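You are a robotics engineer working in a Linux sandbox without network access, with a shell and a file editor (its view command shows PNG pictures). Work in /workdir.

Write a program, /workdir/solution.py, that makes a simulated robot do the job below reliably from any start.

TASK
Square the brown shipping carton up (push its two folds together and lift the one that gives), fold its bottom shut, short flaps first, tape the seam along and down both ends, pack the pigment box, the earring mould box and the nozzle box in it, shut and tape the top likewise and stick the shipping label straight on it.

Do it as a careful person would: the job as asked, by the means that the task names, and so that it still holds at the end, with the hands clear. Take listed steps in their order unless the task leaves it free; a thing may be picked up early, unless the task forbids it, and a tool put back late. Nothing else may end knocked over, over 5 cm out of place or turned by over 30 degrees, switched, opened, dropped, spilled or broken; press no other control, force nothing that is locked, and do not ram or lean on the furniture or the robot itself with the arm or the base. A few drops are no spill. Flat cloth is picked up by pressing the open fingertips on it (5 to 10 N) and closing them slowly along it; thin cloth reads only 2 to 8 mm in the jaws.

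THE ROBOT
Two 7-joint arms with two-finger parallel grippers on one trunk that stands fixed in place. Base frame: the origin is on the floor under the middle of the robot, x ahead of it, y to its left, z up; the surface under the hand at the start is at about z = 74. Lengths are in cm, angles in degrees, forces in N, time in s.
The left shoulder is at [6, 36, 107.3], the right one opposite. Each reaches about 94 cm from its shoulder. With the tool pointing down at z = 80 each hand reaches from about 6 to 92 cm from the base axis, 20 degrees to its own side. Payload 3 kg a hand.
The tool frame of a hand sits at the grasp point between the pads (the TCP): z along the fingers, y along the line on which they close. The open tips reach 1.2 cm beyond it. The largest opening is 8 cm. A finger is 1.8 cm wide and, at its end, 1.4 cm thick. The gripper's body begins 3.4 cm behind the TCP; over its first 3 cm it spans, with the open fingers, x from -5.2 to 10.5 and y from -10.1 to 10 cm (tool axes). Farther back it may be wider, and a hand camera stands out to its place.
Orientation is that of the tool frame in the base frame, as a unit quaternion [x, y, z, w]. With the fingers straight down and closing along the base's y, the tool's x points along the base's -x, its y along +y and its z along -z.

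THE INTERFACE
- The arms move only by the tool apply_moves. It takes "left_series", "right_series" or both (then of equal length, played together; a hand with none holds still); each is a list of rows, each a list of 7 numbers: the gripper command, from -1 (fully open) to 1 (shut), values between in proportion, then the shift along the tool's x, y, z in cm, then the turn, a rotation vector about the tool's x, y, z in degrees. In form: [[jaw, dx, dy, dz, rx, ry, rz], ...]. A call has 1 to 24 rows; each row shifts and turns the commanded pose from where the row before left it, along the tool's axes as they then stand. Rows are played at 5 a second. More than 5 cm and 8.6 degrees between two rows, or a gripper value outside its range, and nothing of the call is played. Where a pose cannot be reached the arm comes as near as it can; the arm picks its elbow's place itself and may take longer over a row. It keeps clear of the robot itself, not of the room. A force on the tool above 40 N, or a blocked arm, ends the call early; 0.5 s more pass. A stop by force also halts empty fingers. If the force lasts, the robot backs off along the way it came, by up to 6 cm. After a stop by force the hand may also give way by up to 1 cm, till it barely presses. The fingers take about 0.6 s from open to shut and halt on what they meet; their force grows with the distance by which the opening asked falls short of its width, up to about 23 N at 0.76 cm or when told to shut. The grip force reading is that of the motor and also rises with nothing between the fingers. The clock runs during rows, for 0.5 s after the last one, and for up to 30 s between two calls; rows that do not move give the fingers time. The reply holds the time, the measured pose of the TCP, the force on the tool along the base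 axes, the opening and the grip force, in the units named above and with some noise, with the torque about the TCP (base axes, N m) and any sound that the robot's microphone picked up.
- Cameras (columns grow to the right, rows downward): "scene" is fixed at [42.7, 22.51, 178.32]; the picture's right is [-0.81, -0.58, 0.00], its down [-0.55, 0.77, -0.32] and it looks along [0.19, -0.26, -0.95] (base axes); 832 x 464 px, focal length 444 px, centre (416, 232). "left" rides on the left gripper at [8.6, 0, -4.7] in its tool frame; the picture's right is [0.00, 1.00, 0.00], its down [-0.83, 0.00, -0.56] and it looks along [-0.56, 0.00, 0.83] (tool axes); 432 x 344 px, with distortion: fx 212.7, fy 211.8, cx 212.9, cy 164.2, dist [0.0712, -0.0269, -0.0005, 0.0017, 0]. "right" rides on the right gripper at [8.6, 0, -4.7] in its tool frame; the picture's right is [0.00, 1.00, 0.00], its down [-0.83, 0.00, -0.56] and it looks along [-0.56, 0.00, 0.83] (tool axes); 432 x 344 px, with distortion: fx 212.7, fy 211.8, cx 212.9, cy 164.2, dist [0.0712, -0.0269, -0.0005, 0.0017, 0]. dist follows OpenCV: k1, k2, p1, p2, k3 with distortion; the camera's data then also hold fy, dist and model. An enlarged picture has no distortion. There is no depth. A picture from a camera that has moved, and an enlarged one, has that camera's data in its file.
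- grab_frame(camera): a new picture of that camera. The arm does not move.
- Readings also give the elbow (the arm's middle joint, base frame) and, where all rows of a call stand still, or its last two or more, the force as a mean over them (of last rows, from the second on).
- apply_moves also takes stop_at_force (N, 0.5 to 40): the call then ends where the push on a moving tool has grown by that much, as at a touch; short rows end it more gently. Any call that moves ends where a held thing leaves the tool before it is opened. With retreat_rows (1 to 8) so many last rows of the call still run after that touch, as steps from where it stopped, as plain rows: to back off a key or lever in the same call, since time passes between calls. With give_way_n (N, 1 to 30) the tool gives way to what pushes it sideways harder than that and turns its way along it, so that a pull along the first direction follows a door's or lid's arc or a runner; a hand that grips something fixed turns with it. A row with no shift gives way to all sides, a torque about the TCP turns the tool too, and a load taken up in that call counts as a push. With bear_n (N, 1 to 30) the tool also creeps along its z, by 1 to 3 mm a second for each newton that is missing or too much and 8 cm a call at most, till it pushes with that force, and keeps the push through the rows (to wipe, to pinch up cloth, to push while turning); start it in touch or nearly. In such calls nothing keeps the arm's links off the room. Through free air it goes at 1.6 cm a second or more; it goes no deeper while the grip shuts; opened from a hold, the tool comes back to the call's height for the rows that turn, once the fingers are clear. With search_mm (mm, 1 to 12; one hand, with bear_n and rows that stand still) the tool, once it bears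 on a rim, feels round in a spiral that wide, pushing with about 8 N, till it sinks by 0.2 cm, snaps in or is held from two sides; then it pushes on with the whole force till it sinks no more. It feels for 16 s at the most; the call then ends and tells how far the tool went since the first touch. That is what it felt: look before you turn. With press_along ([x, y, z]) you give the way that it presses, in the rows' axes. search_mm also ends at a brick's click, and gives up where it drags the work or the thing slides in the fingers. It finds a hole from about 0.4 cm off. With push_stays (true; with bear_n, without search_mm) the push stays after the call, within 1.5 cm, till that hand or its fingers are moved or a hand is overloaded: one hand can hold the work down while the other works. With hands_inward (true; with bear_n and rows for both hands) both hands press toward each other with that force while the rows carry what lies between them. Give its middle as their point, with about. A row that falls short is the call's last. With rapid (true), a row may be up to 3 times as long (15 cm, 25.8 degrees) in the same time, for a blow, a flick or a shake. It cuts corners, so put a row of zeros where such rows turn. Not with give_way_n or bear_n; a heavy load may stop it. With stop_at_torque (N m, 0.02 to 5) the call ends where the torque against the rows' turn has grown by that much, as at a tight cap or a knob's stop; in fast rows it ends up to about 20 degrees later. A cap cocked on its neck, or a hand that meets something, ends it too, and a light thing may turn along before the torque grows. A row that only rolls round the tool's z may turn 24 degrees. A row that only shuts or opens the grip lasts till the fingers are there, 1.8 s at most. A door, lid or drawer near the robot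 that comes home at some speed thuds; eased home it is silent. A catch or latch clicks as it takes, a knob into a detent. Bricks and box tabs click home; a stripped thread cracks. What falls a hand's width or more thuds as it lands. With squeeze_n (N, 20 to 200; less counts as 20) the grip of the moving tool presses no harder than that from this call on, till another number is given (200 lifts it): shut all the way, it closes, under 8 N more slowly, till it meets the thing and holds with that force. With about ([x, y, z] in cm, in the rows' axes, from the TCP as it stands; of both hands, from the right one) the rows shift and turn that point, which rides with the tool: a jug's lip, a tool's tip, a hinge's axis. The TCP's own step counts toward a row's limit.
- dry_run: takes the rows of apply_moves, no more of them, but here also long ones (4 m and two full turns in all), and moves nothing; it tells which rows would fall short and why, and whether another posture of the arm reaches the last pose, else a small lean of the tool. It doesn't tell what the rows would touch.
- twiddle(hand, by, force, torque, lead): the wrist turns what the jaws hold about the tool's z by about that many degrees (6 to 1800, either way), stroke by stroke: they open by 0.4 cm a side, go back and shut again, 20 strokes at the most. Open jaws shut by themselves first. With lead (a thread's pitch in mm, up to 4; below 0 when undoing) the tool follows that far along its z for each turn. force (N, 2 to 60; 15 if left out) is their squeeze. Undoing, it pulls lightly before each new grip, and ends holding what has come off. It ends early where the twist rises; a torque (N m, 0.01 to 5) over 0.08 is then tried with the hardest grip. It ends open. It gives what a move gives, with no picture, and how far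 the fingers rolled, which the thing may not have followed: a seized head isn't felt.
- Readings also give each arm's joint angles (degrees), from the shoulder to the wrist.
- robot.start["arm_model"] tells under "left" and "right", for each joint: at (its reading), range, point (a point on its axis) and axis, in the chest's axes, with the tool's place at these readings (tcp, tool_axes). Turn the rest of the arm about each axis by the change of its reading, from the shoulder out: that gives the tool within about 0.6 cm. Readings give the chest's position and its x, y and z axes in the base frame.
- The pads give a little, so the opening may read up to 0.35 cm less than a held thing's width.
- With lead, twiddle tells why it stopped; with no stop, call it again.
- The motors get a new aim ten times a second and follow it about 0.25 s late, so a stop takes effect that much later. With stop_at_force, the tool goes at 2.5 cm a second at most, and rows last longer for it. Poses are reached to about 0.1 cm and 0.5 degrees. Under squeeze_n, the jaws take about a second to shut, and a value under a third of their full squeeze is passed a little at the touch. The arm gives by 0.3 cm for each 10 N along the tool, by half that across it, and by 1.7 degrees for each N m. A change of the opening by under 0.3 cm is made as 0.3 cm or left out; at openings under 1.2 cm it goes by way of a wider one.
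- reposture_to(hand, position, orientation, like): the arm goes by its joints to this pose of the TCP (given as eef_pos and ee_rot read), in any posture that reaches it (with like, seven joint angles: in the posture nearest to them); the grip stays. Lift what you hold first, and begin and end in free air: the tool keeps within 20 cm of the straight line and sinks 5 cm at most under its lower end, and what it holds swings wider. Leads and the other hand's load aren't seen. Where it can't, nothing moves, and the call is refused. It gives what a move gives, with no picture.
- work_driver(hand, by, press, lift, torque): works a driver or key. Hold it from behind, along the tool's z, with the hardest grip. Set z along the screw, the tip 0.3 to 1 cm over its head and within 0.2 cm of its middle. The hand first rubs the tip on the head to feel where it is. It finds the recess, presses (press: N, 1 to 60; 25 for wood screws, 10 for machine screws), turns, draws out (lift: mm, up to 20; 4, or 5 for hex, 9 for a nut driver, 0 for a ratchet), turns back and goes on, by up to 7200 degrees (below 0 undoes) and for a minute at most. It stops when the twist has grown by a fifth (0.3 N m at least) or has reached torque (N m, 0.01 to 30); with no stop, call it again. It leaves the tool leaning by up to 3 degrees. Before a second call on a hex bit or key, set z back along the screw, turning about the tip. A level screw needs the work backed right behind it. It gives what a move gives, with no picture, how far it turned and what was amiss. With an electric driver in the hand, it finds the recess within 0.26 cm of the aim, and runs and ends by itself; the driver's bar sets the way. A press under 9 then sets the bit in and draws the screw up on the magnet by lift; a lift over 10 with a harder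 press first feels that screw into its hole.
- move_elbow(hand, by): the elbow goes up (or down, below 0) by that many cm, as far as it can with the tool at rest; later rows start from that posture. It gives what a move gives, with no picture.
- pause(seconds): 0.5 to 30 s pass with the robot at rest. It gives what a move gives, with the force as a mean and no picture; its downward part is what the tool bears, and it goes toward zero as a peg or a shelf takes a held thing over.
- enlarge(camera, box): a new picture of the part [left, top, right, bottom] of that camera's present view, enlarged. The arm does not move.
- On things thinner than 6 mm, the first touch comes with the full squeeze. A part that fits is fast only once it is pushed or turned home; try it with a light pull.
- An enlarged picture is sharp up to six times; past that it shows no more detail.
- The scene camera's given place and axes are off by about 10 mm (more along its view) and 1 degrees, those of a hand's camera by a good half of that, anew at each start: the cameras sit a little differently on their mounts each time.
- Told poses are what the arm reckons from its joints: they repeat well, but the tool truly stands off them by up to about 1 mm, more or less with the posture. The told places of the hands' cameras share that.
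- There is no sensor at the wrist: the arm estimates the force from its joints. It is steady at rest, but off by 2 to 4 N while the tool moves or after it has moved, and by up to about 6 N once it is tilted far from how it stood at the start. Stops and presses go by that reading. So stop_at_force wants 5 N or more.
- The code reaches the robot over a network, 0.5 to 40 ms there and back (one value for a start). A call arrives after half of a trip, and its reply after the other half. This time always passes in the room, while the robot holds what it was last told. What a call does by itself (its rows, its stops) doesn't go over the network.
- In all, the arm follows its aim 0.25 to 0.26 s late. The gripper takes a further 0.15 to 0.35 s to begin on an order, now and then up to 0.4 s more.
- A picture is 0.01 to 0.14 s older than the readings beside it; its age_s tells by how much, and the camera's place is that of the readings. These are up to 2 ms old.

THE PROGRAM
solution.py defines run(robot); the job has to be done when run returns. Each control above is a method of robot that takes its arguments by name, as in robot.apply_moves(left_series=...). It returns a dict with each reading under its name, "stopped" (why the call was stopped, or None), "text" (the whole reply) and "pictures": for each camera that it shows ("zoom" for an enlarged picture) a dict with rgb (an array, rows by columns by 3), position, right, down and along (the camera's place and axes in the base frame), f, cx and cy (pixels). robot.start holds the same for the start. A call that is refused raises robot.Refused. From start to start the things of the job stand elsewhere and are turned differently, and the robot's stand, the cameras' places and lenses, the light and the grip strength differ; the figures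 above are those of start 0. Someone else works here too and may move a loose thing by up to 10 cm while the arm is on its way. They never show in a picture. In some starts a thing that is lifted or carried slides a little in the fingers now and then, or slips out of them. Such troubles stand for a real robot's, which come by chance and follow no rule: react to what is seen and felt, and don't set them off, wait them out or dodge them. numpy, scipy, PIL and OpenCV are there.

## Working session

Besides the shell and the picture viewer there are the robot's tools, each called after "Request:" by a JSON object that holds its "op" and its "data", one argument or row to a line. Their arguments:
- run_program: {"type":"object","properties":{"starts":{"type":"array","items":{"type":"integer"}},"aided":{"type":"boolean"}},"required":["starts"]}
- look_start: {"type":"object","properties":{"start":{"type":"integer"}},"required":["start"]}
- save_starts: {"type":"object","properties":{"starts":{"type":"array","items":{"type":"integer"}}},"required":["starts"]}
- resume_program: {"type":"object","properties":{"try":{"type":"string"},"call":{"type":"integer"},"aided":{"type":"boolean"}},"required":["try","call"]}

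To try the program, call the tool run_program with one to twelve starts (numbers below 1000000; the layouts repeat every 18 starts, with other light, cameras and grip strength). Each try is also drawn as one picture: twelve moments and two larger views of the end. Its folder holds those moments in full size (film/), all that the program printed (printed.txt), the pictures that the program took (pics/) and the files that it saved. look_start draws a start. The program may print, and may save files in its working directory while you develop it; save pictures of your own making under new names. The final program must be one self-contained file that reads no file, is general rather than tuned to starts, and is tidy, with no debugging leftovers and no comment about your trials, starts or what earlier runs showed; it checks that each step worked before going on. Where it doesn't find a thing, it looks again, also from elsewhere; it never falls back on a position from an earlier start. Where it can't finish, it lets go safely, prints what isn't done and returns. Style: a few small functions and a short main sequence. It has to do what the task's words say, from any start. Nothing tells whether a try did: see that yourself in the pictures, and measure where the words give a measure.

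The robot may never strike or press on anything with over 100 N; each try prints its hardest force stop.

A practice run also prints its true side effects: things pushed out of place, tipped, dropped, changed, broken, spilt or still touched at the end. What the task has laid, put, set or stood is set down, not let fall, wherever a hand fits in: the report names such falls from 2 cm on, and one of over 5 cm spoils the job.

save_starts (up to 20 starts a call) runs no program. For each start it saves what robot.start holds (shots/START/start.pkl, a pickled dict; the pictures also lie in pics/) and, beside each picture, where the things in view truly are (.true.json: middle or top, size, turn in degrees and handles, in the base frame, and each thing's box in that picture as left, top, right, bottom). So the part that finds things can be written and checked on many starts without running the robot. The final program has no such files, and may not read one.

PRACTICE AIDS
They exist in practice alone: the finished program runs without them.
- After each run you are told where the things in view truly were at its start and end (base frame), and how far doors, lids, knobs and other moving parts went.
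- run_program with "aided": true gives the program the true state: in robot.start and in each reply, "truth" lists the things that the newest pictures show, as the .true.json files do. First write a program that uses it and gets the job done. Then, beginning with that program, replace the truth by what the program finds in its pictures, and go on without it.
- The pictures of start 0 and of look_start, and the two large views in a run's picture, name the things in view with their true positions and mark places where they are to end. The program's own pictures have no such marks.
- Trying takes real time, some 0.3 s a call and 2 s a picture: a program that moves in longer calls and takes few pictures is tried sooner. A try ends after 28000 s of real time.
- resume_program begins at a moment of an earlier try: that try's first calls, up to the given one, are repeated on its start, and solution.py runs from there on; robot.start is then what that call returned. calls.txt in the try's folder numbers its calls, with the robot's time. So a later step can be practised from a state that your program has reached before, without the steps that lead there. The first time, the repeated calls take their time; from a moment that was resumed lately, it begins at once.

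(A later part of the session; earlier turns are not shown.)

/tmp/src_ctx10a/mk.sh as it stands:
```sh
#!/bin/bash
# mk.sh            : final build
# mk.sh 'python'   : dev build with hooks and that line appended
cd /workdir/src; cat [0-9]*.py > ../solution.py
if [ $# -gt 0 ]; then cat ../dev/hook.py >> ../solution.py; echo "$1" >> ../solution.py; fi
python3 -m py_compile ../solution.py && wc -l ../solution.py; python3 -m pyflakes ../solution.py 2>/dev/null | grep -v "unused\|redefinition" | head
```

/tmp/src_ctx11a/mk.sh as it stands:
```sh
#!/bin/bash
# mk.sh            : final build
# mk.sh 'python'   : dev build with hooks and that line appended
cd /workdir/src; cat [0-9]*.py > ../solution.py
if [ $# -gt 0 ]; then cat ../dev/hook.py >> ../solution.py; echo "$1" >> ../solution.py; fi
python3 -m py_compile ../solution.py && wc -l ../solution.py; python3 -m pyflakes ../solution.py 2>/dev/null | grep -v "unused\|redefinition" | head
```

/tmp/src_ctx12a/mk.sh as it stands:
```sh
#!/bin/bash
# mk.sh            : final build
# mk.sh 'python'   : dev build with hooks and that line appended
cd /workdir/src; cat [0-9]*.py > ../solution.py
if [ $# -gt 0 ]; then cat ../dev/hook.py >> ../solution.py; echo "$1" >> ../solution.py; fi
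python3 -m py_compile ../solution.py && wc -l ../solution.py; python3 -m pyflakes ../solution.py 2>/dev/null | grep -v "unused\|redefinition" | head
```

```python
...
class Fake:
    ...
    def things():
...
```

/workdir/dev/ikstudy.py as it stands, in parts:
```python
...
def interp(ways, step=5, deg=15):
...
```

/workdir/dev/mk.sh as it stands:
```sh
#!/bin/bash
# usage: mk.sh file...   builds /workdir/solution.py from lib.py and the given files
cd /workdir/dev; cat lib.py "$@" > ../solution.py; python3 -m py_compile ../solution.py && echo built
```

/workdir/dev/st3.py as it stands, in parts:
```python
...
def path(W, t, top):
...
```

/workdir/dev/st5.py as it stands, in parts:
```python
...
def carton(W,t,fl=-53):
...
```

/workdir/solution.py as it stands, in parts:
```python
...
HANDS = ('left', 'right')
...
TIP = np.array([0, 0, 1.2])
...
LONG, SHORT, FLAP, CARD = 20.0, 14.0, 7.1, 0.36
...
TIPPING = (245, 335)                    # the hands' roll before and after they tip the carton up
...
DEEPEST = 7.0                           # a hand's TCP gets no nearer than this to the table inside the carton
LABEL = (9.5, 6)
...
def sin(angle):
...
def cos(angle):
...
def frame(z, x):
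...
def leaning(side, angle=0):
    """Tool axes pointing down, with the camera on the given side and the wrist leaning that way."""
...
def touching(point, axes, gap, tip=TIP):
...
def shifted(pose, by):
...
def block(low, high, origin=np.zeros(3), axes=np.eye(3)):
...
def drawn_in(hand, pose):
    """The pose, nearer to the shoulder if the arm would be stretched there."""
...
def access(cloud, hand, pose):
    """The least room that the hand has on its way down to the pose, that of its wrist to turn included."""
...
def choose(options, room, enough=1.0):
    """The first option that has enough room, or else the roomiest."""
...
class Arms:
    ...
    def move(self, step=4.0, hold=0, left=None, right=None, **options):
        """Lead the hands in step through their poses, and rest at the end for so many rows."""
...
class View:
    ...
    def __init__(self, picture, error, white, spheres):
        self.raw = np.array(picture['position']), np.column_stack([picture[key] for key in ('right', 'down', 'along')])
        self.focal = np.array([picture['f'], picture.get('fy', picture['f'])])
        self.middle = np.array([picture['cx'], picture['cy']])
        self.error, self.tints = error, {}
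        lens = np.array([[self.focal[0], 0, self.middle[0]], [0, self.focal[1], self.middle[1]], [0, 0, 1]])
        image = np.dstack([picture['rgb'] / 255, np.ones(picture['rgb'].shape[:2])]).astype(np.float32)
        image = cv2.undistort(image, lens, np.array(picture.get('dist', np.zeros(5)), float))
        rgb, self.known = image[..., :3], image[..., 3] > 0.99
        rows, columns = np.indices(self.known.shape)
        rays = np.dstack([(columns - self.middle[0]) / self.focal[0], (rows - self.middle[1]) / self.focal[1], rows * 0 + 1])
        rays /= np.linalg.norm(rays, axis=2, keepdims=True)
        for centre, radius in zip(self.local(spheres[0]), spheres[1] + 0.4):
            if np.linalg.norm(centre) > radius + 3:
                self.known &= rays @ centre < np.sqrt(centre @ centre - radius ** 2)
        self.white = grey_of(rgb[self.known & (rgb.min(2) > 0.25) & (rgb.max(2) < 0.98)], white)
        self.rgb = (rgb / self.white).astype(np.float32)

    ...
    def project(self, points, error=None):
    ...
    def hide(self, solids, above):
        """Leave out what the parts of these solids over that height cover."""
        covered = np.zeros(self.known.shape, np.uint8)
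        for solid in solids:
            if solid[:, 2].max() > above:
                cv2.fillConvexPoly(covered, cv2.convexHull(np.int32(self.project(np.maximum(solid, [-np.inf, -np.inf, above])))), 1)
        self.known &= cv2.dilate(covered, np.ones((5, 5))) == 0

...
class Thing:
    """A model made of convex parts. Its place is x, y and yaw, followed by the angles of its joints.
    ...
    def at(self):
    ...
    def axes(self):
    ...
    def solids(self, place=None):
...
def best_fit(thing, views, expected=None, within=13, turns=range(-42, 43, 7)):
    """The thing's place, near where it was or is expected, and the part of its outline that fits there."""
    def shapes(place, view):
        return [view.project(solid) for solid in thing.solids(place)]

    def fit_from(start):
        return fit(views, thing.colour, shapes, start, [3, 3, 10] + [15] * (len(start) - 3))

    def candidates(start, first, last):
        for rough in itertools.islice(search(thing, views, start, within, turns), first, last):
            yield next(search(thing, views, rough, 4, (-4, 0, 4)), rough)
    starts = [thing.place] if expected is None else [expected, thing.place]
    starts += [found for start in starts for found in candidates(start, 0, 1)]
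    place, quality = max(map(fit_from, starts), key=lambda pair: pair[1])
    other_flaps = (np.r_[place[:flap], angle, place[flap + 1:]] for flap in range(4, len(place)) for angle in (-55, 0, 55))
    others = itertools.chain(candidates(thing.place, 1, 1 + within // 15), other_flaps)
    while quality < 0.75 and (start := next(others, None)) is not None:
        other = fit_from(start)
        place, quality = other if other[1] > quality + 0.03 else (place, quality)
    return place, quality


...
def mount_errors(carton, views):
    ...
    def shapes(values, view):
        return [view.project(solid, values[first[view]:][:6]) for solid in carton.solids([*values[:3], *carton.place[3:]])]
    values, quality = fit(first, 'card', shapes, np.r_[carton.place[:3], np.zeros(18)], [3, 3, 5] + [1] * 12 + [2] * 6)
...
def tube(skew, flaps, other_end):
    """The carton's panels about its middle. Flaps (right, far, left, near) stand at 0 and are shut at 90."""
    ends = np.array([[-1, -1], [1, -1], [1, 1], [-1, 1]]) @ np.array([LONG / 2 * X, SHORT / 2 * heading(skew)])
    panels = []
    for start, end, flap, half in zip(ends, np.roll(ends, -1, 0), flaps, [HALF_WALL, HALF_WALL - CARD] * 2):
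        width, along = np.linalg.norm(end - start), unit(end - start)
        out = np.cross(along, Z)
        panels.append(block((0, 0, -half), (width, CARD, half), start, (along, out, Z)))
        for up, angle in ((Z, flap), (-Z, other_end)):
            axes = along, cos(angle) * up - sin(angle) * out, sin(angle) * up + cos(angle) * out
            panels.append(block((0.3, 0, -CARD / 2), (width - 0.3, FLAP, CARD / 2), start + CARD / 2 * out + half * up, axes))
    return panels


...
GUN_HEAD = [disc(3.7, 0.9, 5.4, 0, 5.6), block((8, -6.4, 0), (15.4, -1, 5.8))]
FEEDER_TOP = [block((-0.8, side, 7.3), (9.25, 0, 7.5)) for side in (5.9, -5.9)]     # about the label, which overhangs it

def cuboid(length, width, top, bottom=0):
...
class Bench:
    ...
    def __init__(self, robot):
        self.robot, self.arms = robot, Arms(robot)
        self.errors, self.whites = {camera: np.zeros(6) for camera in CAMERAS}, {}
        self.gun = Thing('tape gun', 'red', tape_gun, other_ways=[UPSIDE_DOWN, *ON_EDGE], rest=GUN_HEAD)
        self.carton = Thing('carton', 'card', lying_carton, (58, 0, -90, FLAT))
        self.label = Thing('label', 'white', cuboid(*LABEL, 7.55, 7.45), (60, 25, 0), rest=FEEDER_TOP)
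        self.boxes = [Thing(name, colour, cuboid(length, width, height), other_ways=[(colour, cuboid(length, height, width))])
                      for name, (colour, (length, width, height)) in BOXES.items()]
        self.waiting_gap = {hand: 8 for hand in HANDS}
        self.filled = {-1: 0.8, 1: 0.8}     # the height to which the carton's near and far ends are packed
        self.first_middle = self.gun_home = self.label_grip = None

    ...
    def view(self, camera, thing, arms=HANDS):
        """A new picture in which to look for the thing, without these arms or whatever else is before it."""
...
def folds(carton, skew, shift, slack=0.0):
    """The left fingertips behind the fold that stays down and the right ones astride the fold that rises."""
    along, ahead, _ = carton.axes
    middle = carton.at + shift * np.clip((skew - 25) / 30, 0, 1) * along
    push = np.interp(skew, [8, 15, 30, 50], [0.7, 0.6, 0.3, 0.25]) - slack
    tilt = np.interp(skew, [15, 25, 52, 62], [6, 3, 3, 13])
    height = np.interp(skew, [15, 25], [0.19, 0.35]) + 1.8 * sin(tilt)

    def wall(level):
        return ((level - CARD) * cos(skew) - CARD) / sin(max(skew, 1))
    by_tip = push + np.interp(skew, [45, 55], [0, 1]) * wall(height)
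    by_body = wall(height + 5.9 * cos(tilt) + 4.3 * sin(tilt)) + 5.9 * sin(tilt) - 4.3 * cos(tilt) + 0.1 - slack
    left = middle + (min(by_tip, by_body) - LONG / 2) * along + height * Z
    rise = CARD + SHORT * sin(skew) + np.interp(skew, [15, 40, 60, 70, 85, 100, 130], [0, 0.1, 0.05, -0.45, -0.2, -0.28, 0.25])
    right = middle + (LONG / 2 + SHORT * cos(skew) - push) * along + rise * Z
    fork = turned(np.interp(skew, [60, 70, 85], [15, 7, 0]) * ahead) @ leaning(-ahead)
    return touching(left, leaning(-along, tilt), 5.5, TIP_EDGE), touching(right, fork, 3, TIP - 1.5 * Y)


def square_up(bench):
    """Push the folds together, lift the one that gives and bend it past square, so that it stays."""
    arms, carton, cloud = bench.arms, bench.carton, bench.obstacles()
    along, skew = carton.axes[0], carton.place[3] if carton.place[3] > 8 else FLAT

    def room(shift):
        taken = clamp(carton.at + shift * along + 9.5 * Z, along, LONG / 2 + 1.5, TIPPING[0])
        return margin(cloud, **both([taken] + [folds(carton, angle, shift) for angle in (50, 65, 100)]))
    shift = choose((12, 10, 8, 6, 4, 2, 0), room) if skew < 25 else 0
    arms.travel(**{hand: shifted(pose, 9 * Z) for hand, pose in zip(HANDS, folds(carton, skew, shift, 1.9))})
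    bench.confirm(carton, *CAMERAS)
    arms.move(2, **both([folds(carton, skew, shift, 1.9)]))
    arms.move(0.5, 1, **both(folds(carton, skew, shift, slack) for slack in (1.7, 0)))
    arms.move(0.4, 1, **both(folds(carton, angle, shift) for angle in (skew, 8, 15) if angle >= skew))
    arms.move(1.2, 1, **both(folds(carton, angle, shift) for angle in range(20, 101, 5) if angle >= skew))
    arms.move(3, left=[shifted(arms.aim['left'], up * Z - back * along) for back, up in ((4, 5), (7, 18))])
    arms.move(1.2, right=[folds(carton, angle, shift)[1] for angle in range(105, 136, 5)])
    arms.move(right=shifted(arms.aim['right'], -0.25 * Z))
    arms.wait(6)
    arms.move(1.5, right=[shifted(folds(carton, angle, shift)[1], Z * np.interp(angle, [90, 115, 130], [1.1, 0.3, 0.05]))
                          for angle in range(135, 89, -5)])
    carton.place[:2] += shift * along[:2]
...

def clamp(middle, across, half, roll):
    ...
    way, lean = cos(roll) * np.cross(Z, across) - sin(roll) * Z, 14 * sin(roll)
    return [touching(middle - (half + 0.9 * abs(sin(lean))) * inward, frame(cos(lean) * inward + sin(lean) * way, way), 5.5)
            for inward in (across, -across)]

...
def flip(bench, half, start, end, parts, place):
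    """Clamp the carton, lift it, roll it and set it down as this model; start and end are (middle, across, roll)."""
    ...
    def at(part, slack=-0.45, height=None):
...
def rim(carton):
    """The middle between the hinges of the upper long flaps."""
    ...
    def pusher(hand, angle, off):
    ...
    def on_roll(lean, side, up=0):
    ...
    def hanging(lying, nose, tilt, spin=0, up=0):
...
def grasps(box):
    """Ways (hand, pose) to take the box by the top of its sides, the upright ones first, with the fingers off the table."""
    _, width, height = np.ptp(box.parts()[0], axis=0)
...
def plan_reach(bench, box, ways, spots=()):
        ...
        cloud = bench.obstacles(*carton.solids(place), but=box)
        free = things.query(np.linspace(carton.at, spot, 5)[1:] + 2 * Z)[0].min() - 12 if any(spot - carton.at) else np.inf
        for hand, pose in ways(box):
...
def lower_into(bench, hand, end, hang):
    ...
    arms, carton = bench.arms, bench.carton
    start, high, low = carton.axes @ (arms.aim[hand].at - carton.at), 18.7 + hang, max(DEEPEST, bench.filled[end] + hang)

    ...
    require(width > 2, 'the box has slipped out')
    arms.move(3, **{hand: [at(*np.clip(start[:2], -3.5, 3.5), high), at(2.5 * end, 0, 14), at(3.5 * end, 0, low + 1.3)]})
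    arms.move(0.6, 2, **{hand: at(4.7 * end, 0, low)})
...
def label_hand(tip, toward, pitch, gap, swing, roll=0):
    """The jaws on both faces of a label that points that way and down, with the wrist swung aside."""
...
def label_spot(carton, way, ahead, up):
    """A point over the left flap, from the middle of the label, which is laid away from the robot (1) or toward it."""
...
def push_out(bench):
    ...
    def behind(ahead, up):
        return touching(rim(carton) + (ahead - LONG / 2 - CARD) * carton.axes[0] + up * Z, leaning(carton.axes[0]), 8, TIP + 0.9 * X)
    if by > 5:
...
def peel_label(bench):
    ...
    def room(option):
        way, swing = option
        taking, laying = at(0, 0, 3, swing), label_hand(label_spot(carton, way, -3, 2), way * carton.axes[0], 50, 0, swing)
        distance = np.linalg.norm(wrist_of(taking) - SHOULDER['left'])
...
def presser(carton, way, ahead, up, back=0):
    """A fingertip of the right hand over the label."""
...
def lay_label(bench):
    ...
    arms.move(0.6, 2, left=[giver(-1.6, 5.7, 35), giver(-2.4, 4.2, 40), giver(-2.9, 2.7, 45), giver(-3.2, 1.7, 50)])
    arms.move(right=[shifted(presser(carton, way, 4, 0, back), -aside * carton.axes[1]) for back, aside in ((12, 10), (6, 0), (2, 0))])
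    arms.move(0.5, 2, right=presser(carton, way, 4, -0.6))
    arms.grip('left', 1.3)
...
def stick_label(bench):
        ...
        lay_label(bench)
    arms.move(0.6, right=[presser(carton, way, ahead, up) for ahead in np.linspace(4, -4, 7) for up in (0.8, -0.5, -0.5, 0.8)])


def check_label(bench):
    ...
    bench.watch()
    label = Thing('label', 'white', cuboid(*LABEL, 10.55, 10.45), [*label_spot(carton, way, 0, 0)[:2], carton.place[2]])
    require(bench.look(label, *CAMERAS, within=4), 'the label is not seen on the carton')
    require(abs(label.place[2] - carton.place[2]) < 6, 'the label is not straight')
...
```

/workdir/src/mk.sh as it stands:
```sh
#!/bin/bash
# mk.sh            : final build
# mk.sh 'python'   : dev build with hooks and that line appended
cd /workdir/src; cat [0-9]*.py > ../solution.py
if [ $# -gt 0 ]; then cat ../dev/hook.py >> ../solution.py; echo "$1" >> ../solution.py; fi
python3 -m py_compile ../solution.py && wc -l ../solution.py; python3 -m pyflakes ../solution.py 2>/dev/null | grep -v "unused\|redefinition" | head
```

```bash
cd /workdir && sed -n 76,300p src/50_steps.py
```

```text
def handy_turn(middle, across, half):
    """By how much the carton has to be turned before the left wrist can get into the clamp."""
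    bend = left_bend(clamp(middle, across, half, 180)[0])
    return 0 if bend < -26 else -(bend + 38) / 1.5


def swivel(bench, side, half, height, turn):
    """Turn the carton between fingertips on two walls; side is the right one's bearing."""
    arms, carton = bench.arms, bench.carton

    def pair(part, slack, up=0):
        across = heading(carton.place[2] + side + part * turn)
        return [touching(carton.at + (half + slack) * out + (height + up) * Z, leaning(out, 25), 5.5, TIP_EDGE)
                for out in (-across, across)]
    if abs(turn) > 5:
        arms.travel(**dict(zip(HANDS, pair(0, 3, 10))))
        bench.confirm(carton, *CAMERAS)
        arms.move(**both([pair(0, 1.5)]))
        arms.move(0.7, 2, **both(pair(part, -0.15) for part in np.linspace(0, 1, 13)))
        arms.move(2, **both([pair(1, 1.5), pair(1, 3, 10)]))
        carton.place[2] += turn
        bench.watch()


def turn_to(bench, yaw):
    swivel(bench, -90, SHORT / 2 + CARD, rim(bench.carton)[2] - TABLE - 3, yaw - bench.carton.place[2])


def face_each_other(bench, side, half, height, roll):
    """Bring the hands to both sides above the carton, in the posture in which they can roll."""
    swivel(bench, side, half, height, handy_turn(bench.carton.at, heading(bench.carton.place[2] + side), half))
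    across = heading(bench.carton.place[2] + side)
    for hand, pose in zip(HANDS, clamp(bench.carton.at + 32 * Z, across, half + 5, roll)):
        bench.arms.reposture(hand, pose, [*CLAMPING[hand], roll - 240])
    bench.arms.move(**both([clamp(bench.carton.at + 22 * Z, across, half + 3, roll)]))
    bench.confirm(bench.carton, *CAMERAS)


def flip(bench, half, start, end, parts, place):
    """Clamp the carton, lift it, roll it and set it down as this model; start and end are (middle, across, roll)."""
    arms = bench.arms

    def at(part, slack=-0.45, height=None):
        middle, across, roll = (first + part * (last - first) for first, last in zip(start, end))
        middle = middle if height is None else np.array([*middle[:2], TABLE + height])
        return clamp(middle, unit(across), half + slack, roll)
    arms.move(**both([at(0, 1.5)]))
    arms.move(0.6, 2, **both([at(0)]))
    arms.move(2, **both(at(part, height=18) for part in np.linspace(0, 1, 31)))
    bench.carton.parts, bench.carton.place = parts, np.array([*place, bench.carton.place[3], 0, 0, 0, 0])
    arms.move(2, **both([at(1, height=end[0][2] - TABLE + 1.5)]))
    arms.move(0.6, 2, **both([at(1)]))
    arms.move(0.4, **both([at(1, 0.5)]))
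    arms.move(**both([at(1, 2), at(1, 5, 32)]))
    bench.watch()


def spots_near(bench, point):
    """Places on the table where the carton might stand, the nearest to the point first."""
    spots = [bench.first_middle + [dx, dy, 0] for dx in range(-3, 8) for dy in range(-16, 19, 2)]
    return sorted(spots, key=lambda spot: np.linalg.norm(spot[:2] - point[:2]))


def facing(spot):
    """How a carton on this spot has to be turned for the right arm to draw the gun along its seam."""
    arm = (spot - SHOULDER['right'])[:2]
    return min(45, bearing(arm) + 1.3 * max(0, 58 - np.linalg.norm(arm)))


def work_place(bench):
    """Where and how turned the carton is to stand: clear of the other things and handy for both arms."""
    def room(spot):
        far, left = heading(facing(spot)), heading(facing(spot) + 90)
        across = turned(handy_turn(spot, -left, SHORT / 2) * Z) @ -left
        pairs = [clamp(spot + 11.4 * Z, across, SHORT / 2 + 2, 90), clamp(spot + 6.2 * Z, across, SHORT / 2 + 2, 270),
                 spreaders(spot + 17 * Z, heading(min(facing(spot), 18) + 90), 0, 10, 1)]
        return min(cloud.query(spot + 2 * Z)[0] - 13, margin(cloud, **both(pairs)),
                   margin(cloud, left=[touching(spot + 25 * Z - 5 * far, leaning(unit(left - far), 15), 7)]))
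    cloud = bench.obstacles()
    spot = choose(spots_near(bench, [59, -16]), room, 1.5)
    return np.array([*spot[:2], min(facing(spot), 18)])


def stand_on_top_flaps(bench):
    carton, cloud, half, held = bench.carton, bench.obstacles(), LONG / 2 + CARD, np.array([2.14, 0, 12.05])

    def room(spot):
        pairs = (clamp(spot + held, -Y, half + slack, TIPPING[1]) for slack in (0, 2))
        return min(cloud.query(spot + 2 * Z)[0] - 12, margin(cloud, **both(pairs)))
    if carton.parts is lying_carton:
        goal = choose(spots_near(bench, work_place(bench)), room, 2.7)
        face_each_other(bench, 0, half, 10, TIPPING[0])
        middle = carton.at + 9.5 * (Z + cos(carton.place[3]) * carton.axes[0])
        flip(bench, half, (middle, carton.axes[0], TIPPING[0]), (goal + held, -Y, TIPPING[1]), carton_on_flaps, [*goal[:2], 90])


def rim(carton):
    """The middle between the hinges of the upper long flaps."""
    return carton.at + (17.15 if carton.parts is carton_on_flaps else 10.28) * Z


def bring(bench, goal):
    """Take the carton by an upright flap and slide it to the goal (x, y, yaw)."""
    arms, carton = bench.arms, bench.carton
    sides, width, twist = ([-90], SHORT, 180) if carton.parts is carton_on_flaps else ([180, 0], LONG, 270)
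    if np.all(abs(carton.place[:3] - goal) < [1.5, 1.5, 5]):
        return

    def pinch(side, part, gap, up=0.0):
        x, y, yaw = carton.place[:3] + part * (goal - carton.place[:3])
        point = np.array([x, y, rim(carton)[2] + 5.3 + up]) + (width + CARD) / 2 * heading(yaw + side)
        return Pose(point, leaning(heading(yaw + twist)), gap)
    flap = choose(sides, lambda side: min(spare_reach('right', pinch(side, part, 4)) for part in (0, 1)), 4)
    bench.park('left')
    arms.travel(right=pinch(flap, 0, 4, 8))
    bench.confirm(carton, *CAMERAS)
    arms.move(right=pinch(flap, 0, 4))
    arms.grip('right', 0, squeeze_n=20)
    arms.move(1.5, 2, right=[pinch(flap, part, 0, 0.3) for part in np.linspace(0, 1, 12)] + [pinch(flap, 1, 0)])
    arms.grip('right', 4)
    carton.place[:3] = goal
    bench.watch()
    require(np.all(abs(carton.place[:3] - goal) < [2, 2, 8]), 'the carton did not come along')


def bring_to_work_place(bench):
    bring(bench, work_place(bench))


def turn_over(bench):
    carton, half = bench.carton, SHORT / 2 + CARD
    if carton.parts is carton_on_flaps:
        face_each_other(bench, -90, half, 13, 90)
        middle, across = carton.at, -carton.axes[1]
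        flip(bench, half, (middle + 11.4 * Z, across, 90), (middle + 6.2 * Z, across, 270), carton_on_bottom, carton.place[:3])


# ------------------------------------------------------------------------------ folding flaps

def spreaders(top, left, angle, radius=5.2, back=0.0):
    """Both hands' fingertips on the inner faces of the long flaps, opened outward by the angle."""
    return [touching(top + (SHORT / 2 + radius * sin(angle) - back) * out + radius * cos(angle) * Z, leaning(out, 21), 0,
                     TIP + 0.9 * X) for out in (left, -left)]


def spread_long_flaps(bench):
    """Bend the long flaps outward, out of the way of the hands."""
    arms, carton = bench.arms, bench.carton
    arms.travel(**dict(zip(HANDS, spreaders(rim(carton), carton.axes[1], 0, 15, -3))))
    bench.confirm(carton, *CAMERAS)
    top, left = rim(carton), carton.axes[1]
    arms.move(3, **both(spreaders(top, left, 0, radius, 1.5) for radius in (10, 5.2)))
    arms.move(1, **both(spreaders(top, left, angle) for angle in (*range(0, 91, 10), 95)))
    arms.wait(3)
    arms.move(2, **both(spreaders(top, left, angle, back=0.5) for angle in (75, 60, 45, 30, 15)))
    require(max(bench.watch(left=-53, right=-53)) < -35, 'the long flaps did not stay out')


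def fold_short_flap(bench, name):
    """Draw the flap over by its free edge and crease it."""
    arms, carton = bench.arms, bench.carton

    def finger(inward, up):
        ahead = (LONG / 2 - inward) * (1 if name == 'far' else -1)
        return touching(rim(carton) + ahead * carton.axes[0] + (up - CARD) * Z, leaning(carton.axes[1]), 0)

    def on_edge(angle, up):
        return finger(7 * sin(angle) - CARD / 2 * cos(angle) - 0.3,
                      7 * cos(angle) + CARD / 2 * sin(angle) * (1 + sin(angle) ** 2) + up)
    arms.travel(right=on_edge(0, 6))
    bench.confirm(carton, *CAMERAS)
    start = carton.place[FLAPS[name]] if carton.place[FLAPS[name]] < -8 else 0
    angles = [*np.arange(start + 4, 28, 4), 30, 36, 42, 50, 60, 70]
    arms.move(right=on_edge(start, 0.8))
    arms.move(0.4, 1, right=on_edge(start, -0.15))
    arms.move(1.3, right=[on_edge(angle, np.interp(angle, [10, 60], [-0.2, 0])) for angle in angles])
    with contextlib.suppress(Trouble):      # a box that stands high inside ends the stroke early
        arms.move(0.5, right=[on_edge(80, 0), on_edge(90, 0), finger(6.3, -1.8)], stop_at_force=13)
    arms.wait(5)
    arms.move(2, right=[on_edge(90, 0.3), on_edge(75, 0.5), on_edge(60, 1)])
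    arms.rise('right')
    across = finger(4.5, 1).at + np.outer(range(-5, 6), carton.axes[1])
    require(np.nanmean(bench.view('right', carton).shows('card', across)) > 0.85, f'the {name} short flap sprang back')
    carton.place[FLAPS[name]] = 64
    bench.watch()


def fold_long_flaps(bench):
    """Push the long flaps over the short ones, which the left hand holds down at first, and crease them."""
    arms, carton = bench.arms, bench.carton
    first = {hand: carton.place[FLAPS[hand]] - 7 for hand in HANDS}

    def pusher(hand, angle, off):
        out = SIDE[hand] * carton.axes[1]
        axes, normal = leaning(turned(-20 * (hand == 'left') * Z) @ out, 35), cos(angle) * out + sin(angle) * Z
        point = rim(carton) + SHORT / 2 * out + np.interp(angle, [-40, 40], [6, 4.3]) * (cos(angle) * Z - sin(angle) * out)
        return touching(point + (CARD + off + abs(normal @ axes) @ [0.9, 1.2, 0]) * normal, axes, 0)

    def way_in(hand):
        near, out = pusher(hand, first[hand], 1), 4 * SIDE[hand] * carton.axes[1]
        return [shifted(near, out + 14 * Z), shifted(near, out), near]

    def push(hand):
        arms.move(1.4, **{hand: [pusher(hand, angle, -0.2) for angle in (*np.arange(first[hand], 70, 10), 75)]})
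        arms.move(0.3, **{hand: pusher(hand, 90, -0.6)})

    def holder(up):
        return touching(rim(carton) + up * Z + 4.5 * carton.axes[1], leaning(carton.axes[1], 22), 8)
    arms.travel(left=holder(12), right=way_in('right')[0])
    bench.confirm(carton, *CAMERAS)
    arms.move(right=way_in('right')[1:])
    if carton.place[FLAPS['left']] < 10:
        arms.move(left=holder(5))
        arms.move(0.8, 2, left=holder(-0.8))
    push('right')
    arms.move(left=[holder(12), *way_in('left')])
    push('left')
    arms.wait(8)
    arms.move(2, **{hand: [pusher(hand, angle, 0.5) for angle in (80, 60, 40)] + [pusher(hand, 40, 8)] for hand in HANDS})
    carton.place[[FLAPS['far'], FLAPS['near']]] = 75
    require(min(bench.watch(left=50, right=50)) > 42, 'the long flaps sprang back')
```

```bash
cd /workdir && cat src/60_tape.py; src/mk.sh; awk 'length>120{print FILENAME":"FNR": "length}' src/[0-9]*.py
```

```text
# ------------------------------------------------------------------------------------ taping

def gun_grip(slip=np.zeros(6)):
    """The gun's pose in the tool frame, once it has slipped by this shift and turn."""
    axes = leaning(-X, 17.6).T @ turned(slip[3:])
    return Pose(axes @ (slip[:3] - HANDLE), axes, 0)


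def holding(grip, point, place, axes):
    """The hand's pose that brings this point of the gun to the place, with the gun along these axes."""
    tool = axes @ grip.axes.T
    return Pose(place - axes @ point - tool @ grip.at, tool, 0)


def roller_at(carton, grip, ahead, up, tilt):
    """The roller over the seam, measured from the middle of the top, with the gun's nose tilted from straight down."""
    far, left, _ = carton.axes
    nose = sin(tilt) * far - cos(tilt) * Z
    place = rim(carton) + ahead * far + (CARD / 2 + up) * Z
    return holding(grip, ROLLER, place, np.column_stack([nose, np.cross(nose, left), -left]))


def over_gun(gun, grip, up):
    return holding(grip, np.zeros(3), gun.at + up * Z, gun.axes.T)


def by_end(gun, height, spin=0):
    """The fingers round the end of the handle."""
    end = gun.solids()[0][:8].mean(0) * (X + Y) + 2.3 * gun.axes[0]
    return Pose(end + (TABLE + height) * Z, leaning(-gun.axes[0]) @ turned(spin * Z), 0)


def room_at(gun, cloud, shift=0):
    """The room for the hand that takes the gun as it lies, or that far from there."""
    pose = over_gun(gun, gun_grip(), 0) if gun.parts is tape_gun else by_end(gun, 3.9)
    return access(cloud, 'right', shifted(pose, shift))


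def off_home(bench):
    return np.linalg.norm(bench.gun.solids()[0] - bench.gun_home.solids()[0], axis=1).max()


def tip_gun_over(bench, cloud):
    """Push a gun that stands on its edge onto its side; a level push would only slide it."""
    gun = bench.gun
    foot = gun.solids()[1].mean(0) * (X + Y) + TABLE * Z
    way = choose([gun.axes[1], -gun.axes[1]], lambda side: cloud.query(foot + 9 * side + 3 * Z)[0], 7)
    axes = leaning(-way, 25) if way[1] > 0 else leaning(way, -25)
    path = [touching(foot + ahead * way + up * Z, axes, 0) for ahead, up in ((-7, 6), (0, 11.3), (3, 11))]
    bench.arms.travel(right=path[0])
    bench.arms.move(1, 4, right=path[1:])


def draw_gun_clear(bench, cloud):
    """Put the fingertips on the tape roll and slide the gun to where the hand has room, homeward if it can be."""
    arms, gun = bench.arms, bench.gun

    def on_roll(lean, side, up=0):
        middle = np.array([3.7, 0.88 if gun.parts is tape_gun else -2.65, 5.5 + up + 0.9 * sin(abs(lean))])
        return touching(gun.at + middle @ gun.axes, leaning(heading(side), lean), 2.5)

    def room(pull):
        swept = np.vstack([solid + part * pull for solid in gun.solids() for part in (0.5, 1)])
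        return min(room_at(gun, cloud, pull), cloud.query(swept)[0].min() - 1)
    pulls = [length * heading(angle) for length in (5, 8, 11) for angle in range(0, 360, 20)]
    pull = choose(sorted(pulls, key=lambda pull: np.linalg.norm(gun.at + pull - bench.gun_home.at)), room)
    way = choose(itertools.product((20, -35, -45), range(0, 360, 15)), lambda way: access(cloud, 'right', on_roll(*way)), 3)
    arms.travel(right=above('right', on_roll(*way), 12))
    arms.move(2, right=on_roll(*way, 1))
    arms.move(0.6, right=[on_roll(*way, -0.45), *(shifted(on_roll(*way, up), pull) for up in (-0.45, 2))])


def turn_gun_up(bench, cloud):
    """Lift the gun by the end of its handle, spin it the right side up and lay it down nose first."""
    arms, gun = bench.arms, bench.gun

    def hanging(lying, nose, tilt, spin=0, up=0):
        at = by_end(lying, 28.8 * cos(tilt) + 3.2 * sin(tilt) + up).at + (nose - 30 * sin(tilt)) * lying.axes[0]
        return Pose(at, leaning(-lying.axes[0], 28) @ turned(spin * Z), 0)
    arms.travel(right=above('right', by_end(gun, 0), 16)._replace(gap=5))
    bench.confirm(gun, 'right')
    grasp = choose([by_end(gun, height) for height in (2.3, 3.2, 3.9)], lambda pose: margin(cloud, right=[pose]), 0.3)
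    arms.move(1.5, 1, right=grasp._replace(gap=5))
    require(arms.grip('right', 0, squeeze_n=200) > 1.2, 'the gun is not in the fingers')
    goal = bench.gun_home if np.linalg.norm(gun.at - bench.gun_home.at) < 20 else gun
    nose = choose(range(26, 7, -2), lambda ahead: spare_reach('right', hanging(goal, ahead, 0)))
    arms.move(1.5, right=[drawn_in('right', pose) for pose in (hanging(gun, 10, 0, 0, 7), hanging(goal, nose, 0, 180, 7))])
    arms.move(1.5, 1, right=[*(hanging(goal, nose, tilt, 180) for tilt in (0, 20, 35, 50, 65)), by_end(goal, 3.8, 180)])
    arms.grip('right', 5)


def find_gun(bench):
    """Find the gun, and see to it that it lies the right side up with room for the hand."""
    gun, cloud = bench.gun, bench.obstacles(*bench.carton.solids(), but=bench.gun)
    for _ in range(TRIES):
        bench.find(gun, 42)
        if (gun.colour, gun.parts) in ON_EDGE:
            tip_gun_over(bench, cloud)
        elif room_at(gun, cloud) < min(room_at(bench.gun_home, cloud), 0) - 0.5:
            draw_gun_clear(bench, cloud)
        elif gun.parts is not tape_gun:
            turn_gun_up(bench, cloud)
        else:
            return
    raise Trouble('the gun does not come to lie right')


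def take_gun(bench):
    arms, gun = bench.arms, bench.gun
    find_gun(bench)
    arms.reposture('right', raised('right', over_gun(gun, gun_grip(), 14)), TAPING)
    arms.travel(right=over_gun(gun, gun_grip(), 14)._replace(gap=4.5))
    bench.confirm(gun, 'right')
    if off_home(bench) < 1.5:
        bench.gun_home.place = gun.place.copy()
    arms.move(right=over_gun(gun, gun_grip(), 3)._replace(gap=4.5))
    arms.move(1, 1, right=over_gun(gun, gun_grip(), 0)._replace(gap=4.5))
    require(arms.grip('right', 0, squeeze_n=200) > 1.2, 'the gun is not in the fingers')


def lay_gun_down(bench, grip):
    arms, gun = bench.arms, bench.gun
    gun.place = bench.gun_home.place.copy()
    arms.move(2, right=shifted(arms.aim['right'], 8 * Z))
    bench.park('left')
    arms.move(right=[over_gun(gun, grip, 32), over_gun(gun, grip, 2)])
    arms.move(0.5, 2, right=over_gun(gun, grip, 0))
    arms.grip('right', 4.5)


def measure_grip(bench):
    """How the gun really sits in the right hand, from two views of its handle."""
    hand, views = bench.arms.pose('right'), []

    def beside(turn):
        return viewpoint(hand.at + 2 * Z, heading(bench.carton.place[2] + turn), 29, 18)
    first = choose(range(75, 116, 5), lambda turn: spare_reach('left', beside(turn)))
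    for turn in (first, first + 40):
        bench.arms.move(hold=2, left=beside(turn))
        views.append(bench.view('left', bench.gun, ['left']))

    def shapes(slip, view):
        grip = gun_grip(slip)
        return [view.project(hand.at + (grip.at + gun_handle(-4.05) @ grip.axes.T) @ hand.axes.T)]
    slip, quality = fit(views, 'red', shapes, np.zeros(6), [1, 0.02, 0.15, 0.1, 0.5, 0.1])
    require(quality > 0.5, 'the gun is not seen in the hand')
    return gun_grip(slip)


def lay_tape(bench, grip):
    """Roll the tape up the far wall, along the seam and down the near wall, and tear it off.

    The arm and the fingers give where the roller presses, so their readings tell where the card really is.
    """
    arms, carton = bench.arms, bench.carton

    def top(ahead, aside, up):
        return rim(carton) + np.array([ahead, aside, CARD / 2 + up]) @ carton.axes

    def roll(step, *stations):
        arms.move(step, 2, right=[roller_at(carton, grip, *station) for station in stations])
        hand = arms.pose('right')
        return carton.axes @ (hand.at + hand.axes @ (grip.at + grip.axes @ ROLLER) - top(0, 0, 0))

    def on_seam(aside, up):
        return touching(top(-5.2, aside, up), leaning(heading(carton.place[2] + 135), 15), 7.2)

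    def on_edge(aside, up):
        return touching(top(0, aside, up), leaning(carton.axes[1], 30), 5.2, TIP + 0.9 * X)
    arms.move(left=on_seam(12, 14))
    bench.confirm(carton, 'left', 'scene')
    roll(3, (13.5, -3.8, 10))
    arms.settle('right')
    arms.move(left=[on_seam(3, 8.5), on_seam(0, 6.5)])
    arms.move(0.7, 2, left=on_seam(0, -0.7))
    carton.place[4:] = 90
    require(bench.look(carton, 'left', 'scene', within=2, turns=(-4, 0, 4)), 'the seam is out of sight')
    arms.sounds.clear()
    carton.place[:2] += (roll(0.5, (13.5, -3.8, 10), (10.7, -3.8, 10))[0] - 11.4) * carton.axes[0, :2]
    roll(0.5, (10.7, -3.8, 10), (10.7, -1, 10))
    require('rip' in arms.sounds, 'the tape did not take')
    height = roll(0.5, *[(10.2 + 0.5 * cos(angle), sin(angle) - 0.2, 10) for angle in (0, 30, 60, 90)], (6, 0.8, 10))[2]
    grip = shifted(grip, (height - 1.2) * grip.axes[:, 0])
    arms.move(1, left=shifted(arms.aim['left'], 1.7 * Z))
    arms.move(left=[shifted(on_seam(8, 6), -3 * carton.axes[0]), on_edge(14, 6), on_edge(6.5, 3)])
    arms.move(0.7, 2, left=on_edge(6.5, -0.8))
    roll(1, *[(-9.7, 0.8, tilt) for tilt in range(10, 55, 4)])
    height = roll(0.3, (-10.5, 0.9, 54), (-11.6, 0.7, 54), (-12.3, 0, 54), (-12.4, -1.5, 54))[2]
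    require(height < -0.7, 'the roller is caught on the rim')
    heard, gap = len(arms.sounds), arms.pose('right').gap
    for wall in np.arange(-11, -9.4, 0.25):
        roll(0.3, (wall, -1.5, 54))
        if arms.pose('right').gap > gap + 0.045:
            break
    roll(0.4, (wall, -3, 54))
    require('snap' not in arms.sounds, 'the tape tore too soon')
    for tilt in range(54, 29, -4):
        if arms.sounds[-1] != 'snap':
            roll(0.4, (wall, -4.6, tilt))
    require('snap' in arms.sounds, 'the tape did not tear off')
    roll(1.5, (-13.5, -4.6, 38), (-16, 0, 30))
    require('rip' in arms.sounds[heard:], 'no tape ran down the near wall')


def tape_seam(bench):
    arms, carton, grip = bench.arms, bench.carton, gun_grip()
    turn_to(bench, facing(carton.at))
    take_gun(bench)
    try:
        arms.rise('right')
        arms.move(3, right=roller_at(carton, grip, 14, 8, 10))
        for joints in np.linspace(arms.readings['right_joint angles'], TAPING, 4)[1:]:
            arms.reposture('right', roller_at(carton, grip, 14, 8, 10), joints.tolist())
        grip = measure_grip(bench)
        lay_tape(bench, grip)
    finally:
        with contextlib.suppress(Trouble):
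            require(arms.holds('right'), 'the gun has dropped')
            lay_gun_down(bench, grip)
    require(min(bench.watch(left=89, right=89, far=89, near=89)[:2]) > 65, 'the tape does not hold the flaps')


def put_gun_back(bench):
    find_gun(bench)
    if off_home(bench) > 3.5:
        take_gun(bench)
        lay_gun_down(bench, gun_grip())
        find_gun(bench)
    require(off_home(bench) <= 3.5, 'the gun is not in its place')
1508 ../solution.py
src/30_vision.py:29: 125
src/30_vision.py:55: 132
src/30_vision.py:67: 123
src/30_vision.py:201: 123
src/30_vision.py:226: 123
src/30_vision.py:245: 126
src/30_vision.py:283: 121
src/40_bench.py:12: 126
src/50_steps.py:38: 127
src/50_steps.py:63: 121
src/50_steps.py:72: 124
src/50_steps.py:169: 128
src/50_steps.py:210: 127
src/50_steps.py:217: 121
src/50_steps.py:271: 123
src/50_steps.py:294: 122
src/60_tape.py:69: 124
src/60_tape.py:89: 123
src/70_pack.py:6: 124
src/70_pack.py:28: 123
src/70_pack.py:68: 121
src/70_pack.py:78: 121
src/70_pack.py:129: 133
src/70_pack.py:149: 123
src/70_pack.py:193: 135
src/70_pack.py:208: 127
```

```bash
cd /workdir && cp solution.py /tmp/before.py && python3 - <<'E'
import sys; sys.path.insert(0,'dev'); from ed import sub
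sub('30',"rays = np.dstack([(columns - self.middle[0]) / self.focal[0], (rows - self.middle[1]) / self.focal[1], rows * 0 + 1])",
 "rays = np.dstack([(np.dstack([columns, rows]) - self.middle) / self.focal, np.ones(rows.shape)])")
sub('30',"                cv2.fillConvexPoly(covered, cv2.convexHull(np.int32(self.project(np.maximum(solid, [-np.inf, -np.inf, above])))), 1)",
 "                corners = self.project(np.maximum(solid, [-np.inf, -np.inf, above]))\n                cv2.fillConvexPoly(covered, cv2.convexHull(np.int32(corners)), 1)")
sub('30',"    other_flaps = (np.r_[place[:flap], angle, place[flap + 1:]] for flap in range(4, len(place)) for angle in (-55, 0, 55))",
 "    other_flaps = (np.r_[place[:flap], angle, place[flap + 1:]]\n                   for flap in range(4, len(place)) for angle in (-55, 0, 55))")
sub('30',"        return [view.project(solid, values[first[view]:][:6]) for solid in carton.solids([*values[:3], *carton.place[3:]])]",
 "        solids = carton.solids([*values[:3], *carton.place[3:]])\n        return [view.project(solid, values[first[view]:][:6]) for solid in solids]")
sub('30',"            panels.append(block((0.3, 0, -CARD / 2), (width - 0.3, FLAP, CARD / 2), start + CARD / 2 * out + half * up, axes))",
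 "            hinge = start + CARD / 2 * out + half * up\n            panels.append(block((0.3, 0, -CARD / 2), (width - 0.3, FLAP, CARD / 2), hinge, axes))")
sub('30',"for side in (5.9, -5.9)]     # about the label, which overhangs it","for side in (5.9, -5.9)]     # from the label's middle")
sub('40',"        self.boxes = [Thing(name, colour, cuboid(length, width, height), other_ways=[(colour, cuboid(length, height, width))])\n",
 "        self.boxes = [Thing(name, colour, cuboid(length, width, height),\n                            other_ways=[(colour, cuboid(length, height, width))])\n")
sub('50',"    rise = CARD + SHORT * sin(skew) + np.interp(skew, [15, 40, 60, 70, 85, 100, 130], [0, 0.1, 0.05, -0.45, -0.2, -0.28, 0.25])\n    right = middle + (LONG / 2 + SHORT * cos(skew) - push) * along + rise * Z",
 "    ease = np.interp(skew, [15, 40, 60, 70, 85, 100, 130], [0, 0.1, 0.05, -0.45, -0.2, -0.28, 0.25])\n    right = middle + (LONG / 2 + SHORT * cos(skew) - push) * along + (CARD + SHORT * sin(skew) + ease) * Z")
sub('50',"    arms.move(1.5, right=[shifted(folds(carton, angle, shift)[1], Z * np.interp(angle, [90, 115, 130], [1.1, 0.3, 0.05]))\n                          for angle in range(135, 89, -5)])",
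 "    way_back = [(angle, np.interp(angle, [90, 115, 130], [1.1, 0.3, 0.05])) for angle in range(135, 89, -5)]\n    arms.move(1.5, right=[shifted(folds(carton, angle, shift)[1], up * Z) for angle, up in way_back])")
sub('50',"    return [touching(middle - (half + 0.9 * abs(sin(lean))) * inward, frame(cos(lean) * inward + sin(lean) * way, way), 5.5)\n",
 "    half += 0.9 * abs(sin(lean))\n    return [touching(middle - half * inward, frame(cos(lean) * inward + sin(lean) * way, way), 5.5)\n")
sub('50',"        flip(bench, half, (middle, carton.axes[0], TIPPING[0]), (goal + held, -Y, TIPPING[1]), carton_on_flaps, [*goal[:2], 90])",
 "        start, end = (middle, carton.axes[0], TIPPING[0]), (goal + held, -Y, TIPPING[1])\n        flip(bench, half, start, end, carton_on_flaps, [*goal[:2], 90])")
sub('50',"        middle, across = carton.at, -carton.axes[1]\n        flip(bench, half, (middle + 11.4 * Z, across, 90), (middle + 6.2 * Z, across, 270), carton_on_bottom, carton.place[:3])",
 "        start, end = (carton.at + 11.4 * Z, -carton.axes[1], 90), (carton.at + 6.2 * Z, -carton.axes[1], 270)\n        flip(bench, half, start, end, carton_on_bottom, carton.place[:3])")
sub('50',"    return [touching(top + (SHORT / 2 + radius * sin(angle) - back) * out + radius * cos(angle) * Z, leaning(out, 21), 0,\n                     TIP + 0.9 * X) for out in (left, -left)]",
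 "    aside, up = SHORT / 2 + radius * sin(angle) - back, radius * cos(angle)\n    return [touching(top + aside * out + up * Z, leaning(out, 21), 0, TIP + 0.9 * X) for out in (left, -left)]")
sub('50',"        point = rim(carton) + SHORT / 2 * out + np.interp(angle, [-40, 40], [6, 4.3]) * (cos(angle) * Z - sin(angle) * out)",
 "        radius = np.interp(angle, [-40, 40], [6, 4.3])\n        point = rim(carton) + SHORT / 2 * out + radius * (cos(angle) * Z - sin(angle) * out)")
sub('50',"    arms.move(2, **{hand: [pusher(hand, angle, 0.5) for angle in (80, 60, 40)] + [pusher(hand, 40, 8)] for hand in HANDS})",
 "    way_out = (80, 0.5), (60, 0.5), (40, 0.5), (40, 8)\n    arms.move(2, **{hand: [pusher(hand, angle, off) for angle, off in way_out] for hand in HANDS})")
sub('60',"    way = choose(itertools.product((20, -35, -45), range(0, 360, 15)), lambda way: access(cloud, 'right', on_roll(*way)), 3)",
 "    ways = itertools.product((20, -35, -45), range(0, 360, 15))\n    way = choose(ways, lambda way: access(cloud, 'right', on_roll(*way)), 3)")
sub('60',"    arms.move(1.5, right=[drawn_in('right', pose) for pose in (hanging(gun, 10, 0, 0, 7), hanging(goal, nose, 0, 180, 7))])",
 "    lifted, spun = hanging(gun, 10, 0, 0, 7), hanging(goal, nose, 0, 180, 7)\n    arms.move(1.5, right=[drawn_in('right', lifted), drawn_in('right', spun)])")
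sub('70',"Ways (hand, pose) to take the box by the top of its sides, the upright ones first, with the fingers off the table.","Ways (hand, pose) to take the box by the top of its sides, clear of the table, the upright ones first.")
sub('70',"        free = things.query(np.linspace(carton.at, spot, 5)[1:] + 2 * Z)[0].min() - 12 if any(spot - carton.at) else np.inf",
 "        slide = np.linspace(carton.at, spot, 5)[1:] + 2 * Z\n        free = things.query(slide)[0].min() - 12 if any(spot - carton.at) else np.inf")
sub('70',"    start, high, low = carton.axes @ (arms.aim[hand].at - carton.at), 18.7 + hang, max(DEEPEST, bench.filled[end] + hang)",
 "    start = carton.axes @ (arms.aim[hand].at - carton.at)\n    high, low = 18.7 + hang, max(DEEPEST, bench.filled[end] + hang)")
sub('70',"    arms.move(3, **{hand: [at(*np.clip(start[:2], -3.5, 3.5), high), at(2.5 * end, 0, 14), at(3.5 * end, 0, low + 1.3)]})",
 "    over = at(*np.clip(start[:2], -3.5, 3.5), high)\n    arms.move(3, **{hand: [over, at(2.5 * end, 0, 14), at(3.5 * end, 0, low + 1.3)]})")
sub('70',"        return touching(rim(carton) + (ahead - LONG / 2 - CARD) * carton.axes[0] + up * Z, leaning(carton.axes[0]), 8, TIP + 0.9 * X)",
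 "        point = rim(carton) + (ahead - LONG / 2 - CARD) * carton.axes[0] + up * Z\n        return touching(point, leaning(carton.axes[0]), 8, TIP + 0.9 * X)")
sub('70',"        taking, laying = at(0, 0, 3, swing), label_hand(label_spot(carton, way, -3, 2), way * carton.axes[0], 50, 0, swing)",
 "        taking = at(0, 0, 3, swing)\n        laying = label_hand(label_spot(carton, way, -3, 2), way * carton.axes[0], 50, 0, swing)")
sub('70',"    arms.move(right=[shifted(presser(carton, way, 4, 0, back), -aside * carton.axes[1]) for back, aside in ((12, 10), (6, 0), (2, 0))])",
 "    arms.move(right=[shifted(presser(carton, way, 4, 0, back), -aside * carton.axes[1])\n                     for back, aside in ((12, 10), (6, 0), (2, 0))])")
sub('70',"    label = Thing('label', 'white', cuboid(*LABEL, 10.55, 10.45), [*label_spot(carton, way, 0, 0)[:2], carton.place[2]])\n","    place = [*label_spot(carton, way, 0, 0)[:2], carton.place[2]]\n    label = Thing('label', 'white', cuboid(*LABEL, 10.55, 10.45), place)\n")
sub('70',"    arms.move(0.6, right=[presser(carton, way, ahead, up) for ahead in np.linspace(4, -4, 7) for up in (0.8, -0.5, -0.5, 0.8)])",
 "    arms.move(0.6, right=[presser(carton, way, ahead, up)\n                          for ahead in np.linspace(4, -4, 7) for up in (0.8, -0.5, -0.5, 0.8)])")
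E
src/mk.sh; awk 'length>120{print FILENAME":"FNR": "length}' src/[0-9]*.py; rm -rf src_bak15; cp -r src src_bak17
```

```text
1527 ../solution.py
src/30_vision.py:68: 123
```

```bash
cd /workdir && python3 - <<'E'
import sys; sys.path.insert(0,'dev'); from ed import sub
sub('30',"                tint = 3 * cv2.morphologyEx(value * np.clip(3 - saturation / 0.12, 0, 1), cv2.MORPH_CLOSE, np.ones((9, 9)))",
 "                light = value * np.clip(3 - saturation / 0.12, 0, 1)\n                tint = 3 * cv2.morphologyEx(light, cv2.MORPH_CLOSE, np.ones((9, 9)))")
E
src/mk.sh; grep -n "truth\|open(\|pickle\|import \|print(" solution.py
```

```text
1528 ../solution.py
6:import contextlib
7:import itertools
8:import re
9:from collections import namedtuple
11:import cv2
12:import numpy as np
13:from scipy.spatial import cKDTree
14:from scipy.spatial.transform import Rotation
1341:        print(f'The {name} lies in the carton, but may have fallen there.')
1492:            print('While letting go:', trouble)
1503:            print(f'Trying to {title}: {trouble}')
1528:    print('Not done: ' + ', '.join(step[0] for step in undone) if undone else 'Done.')
```

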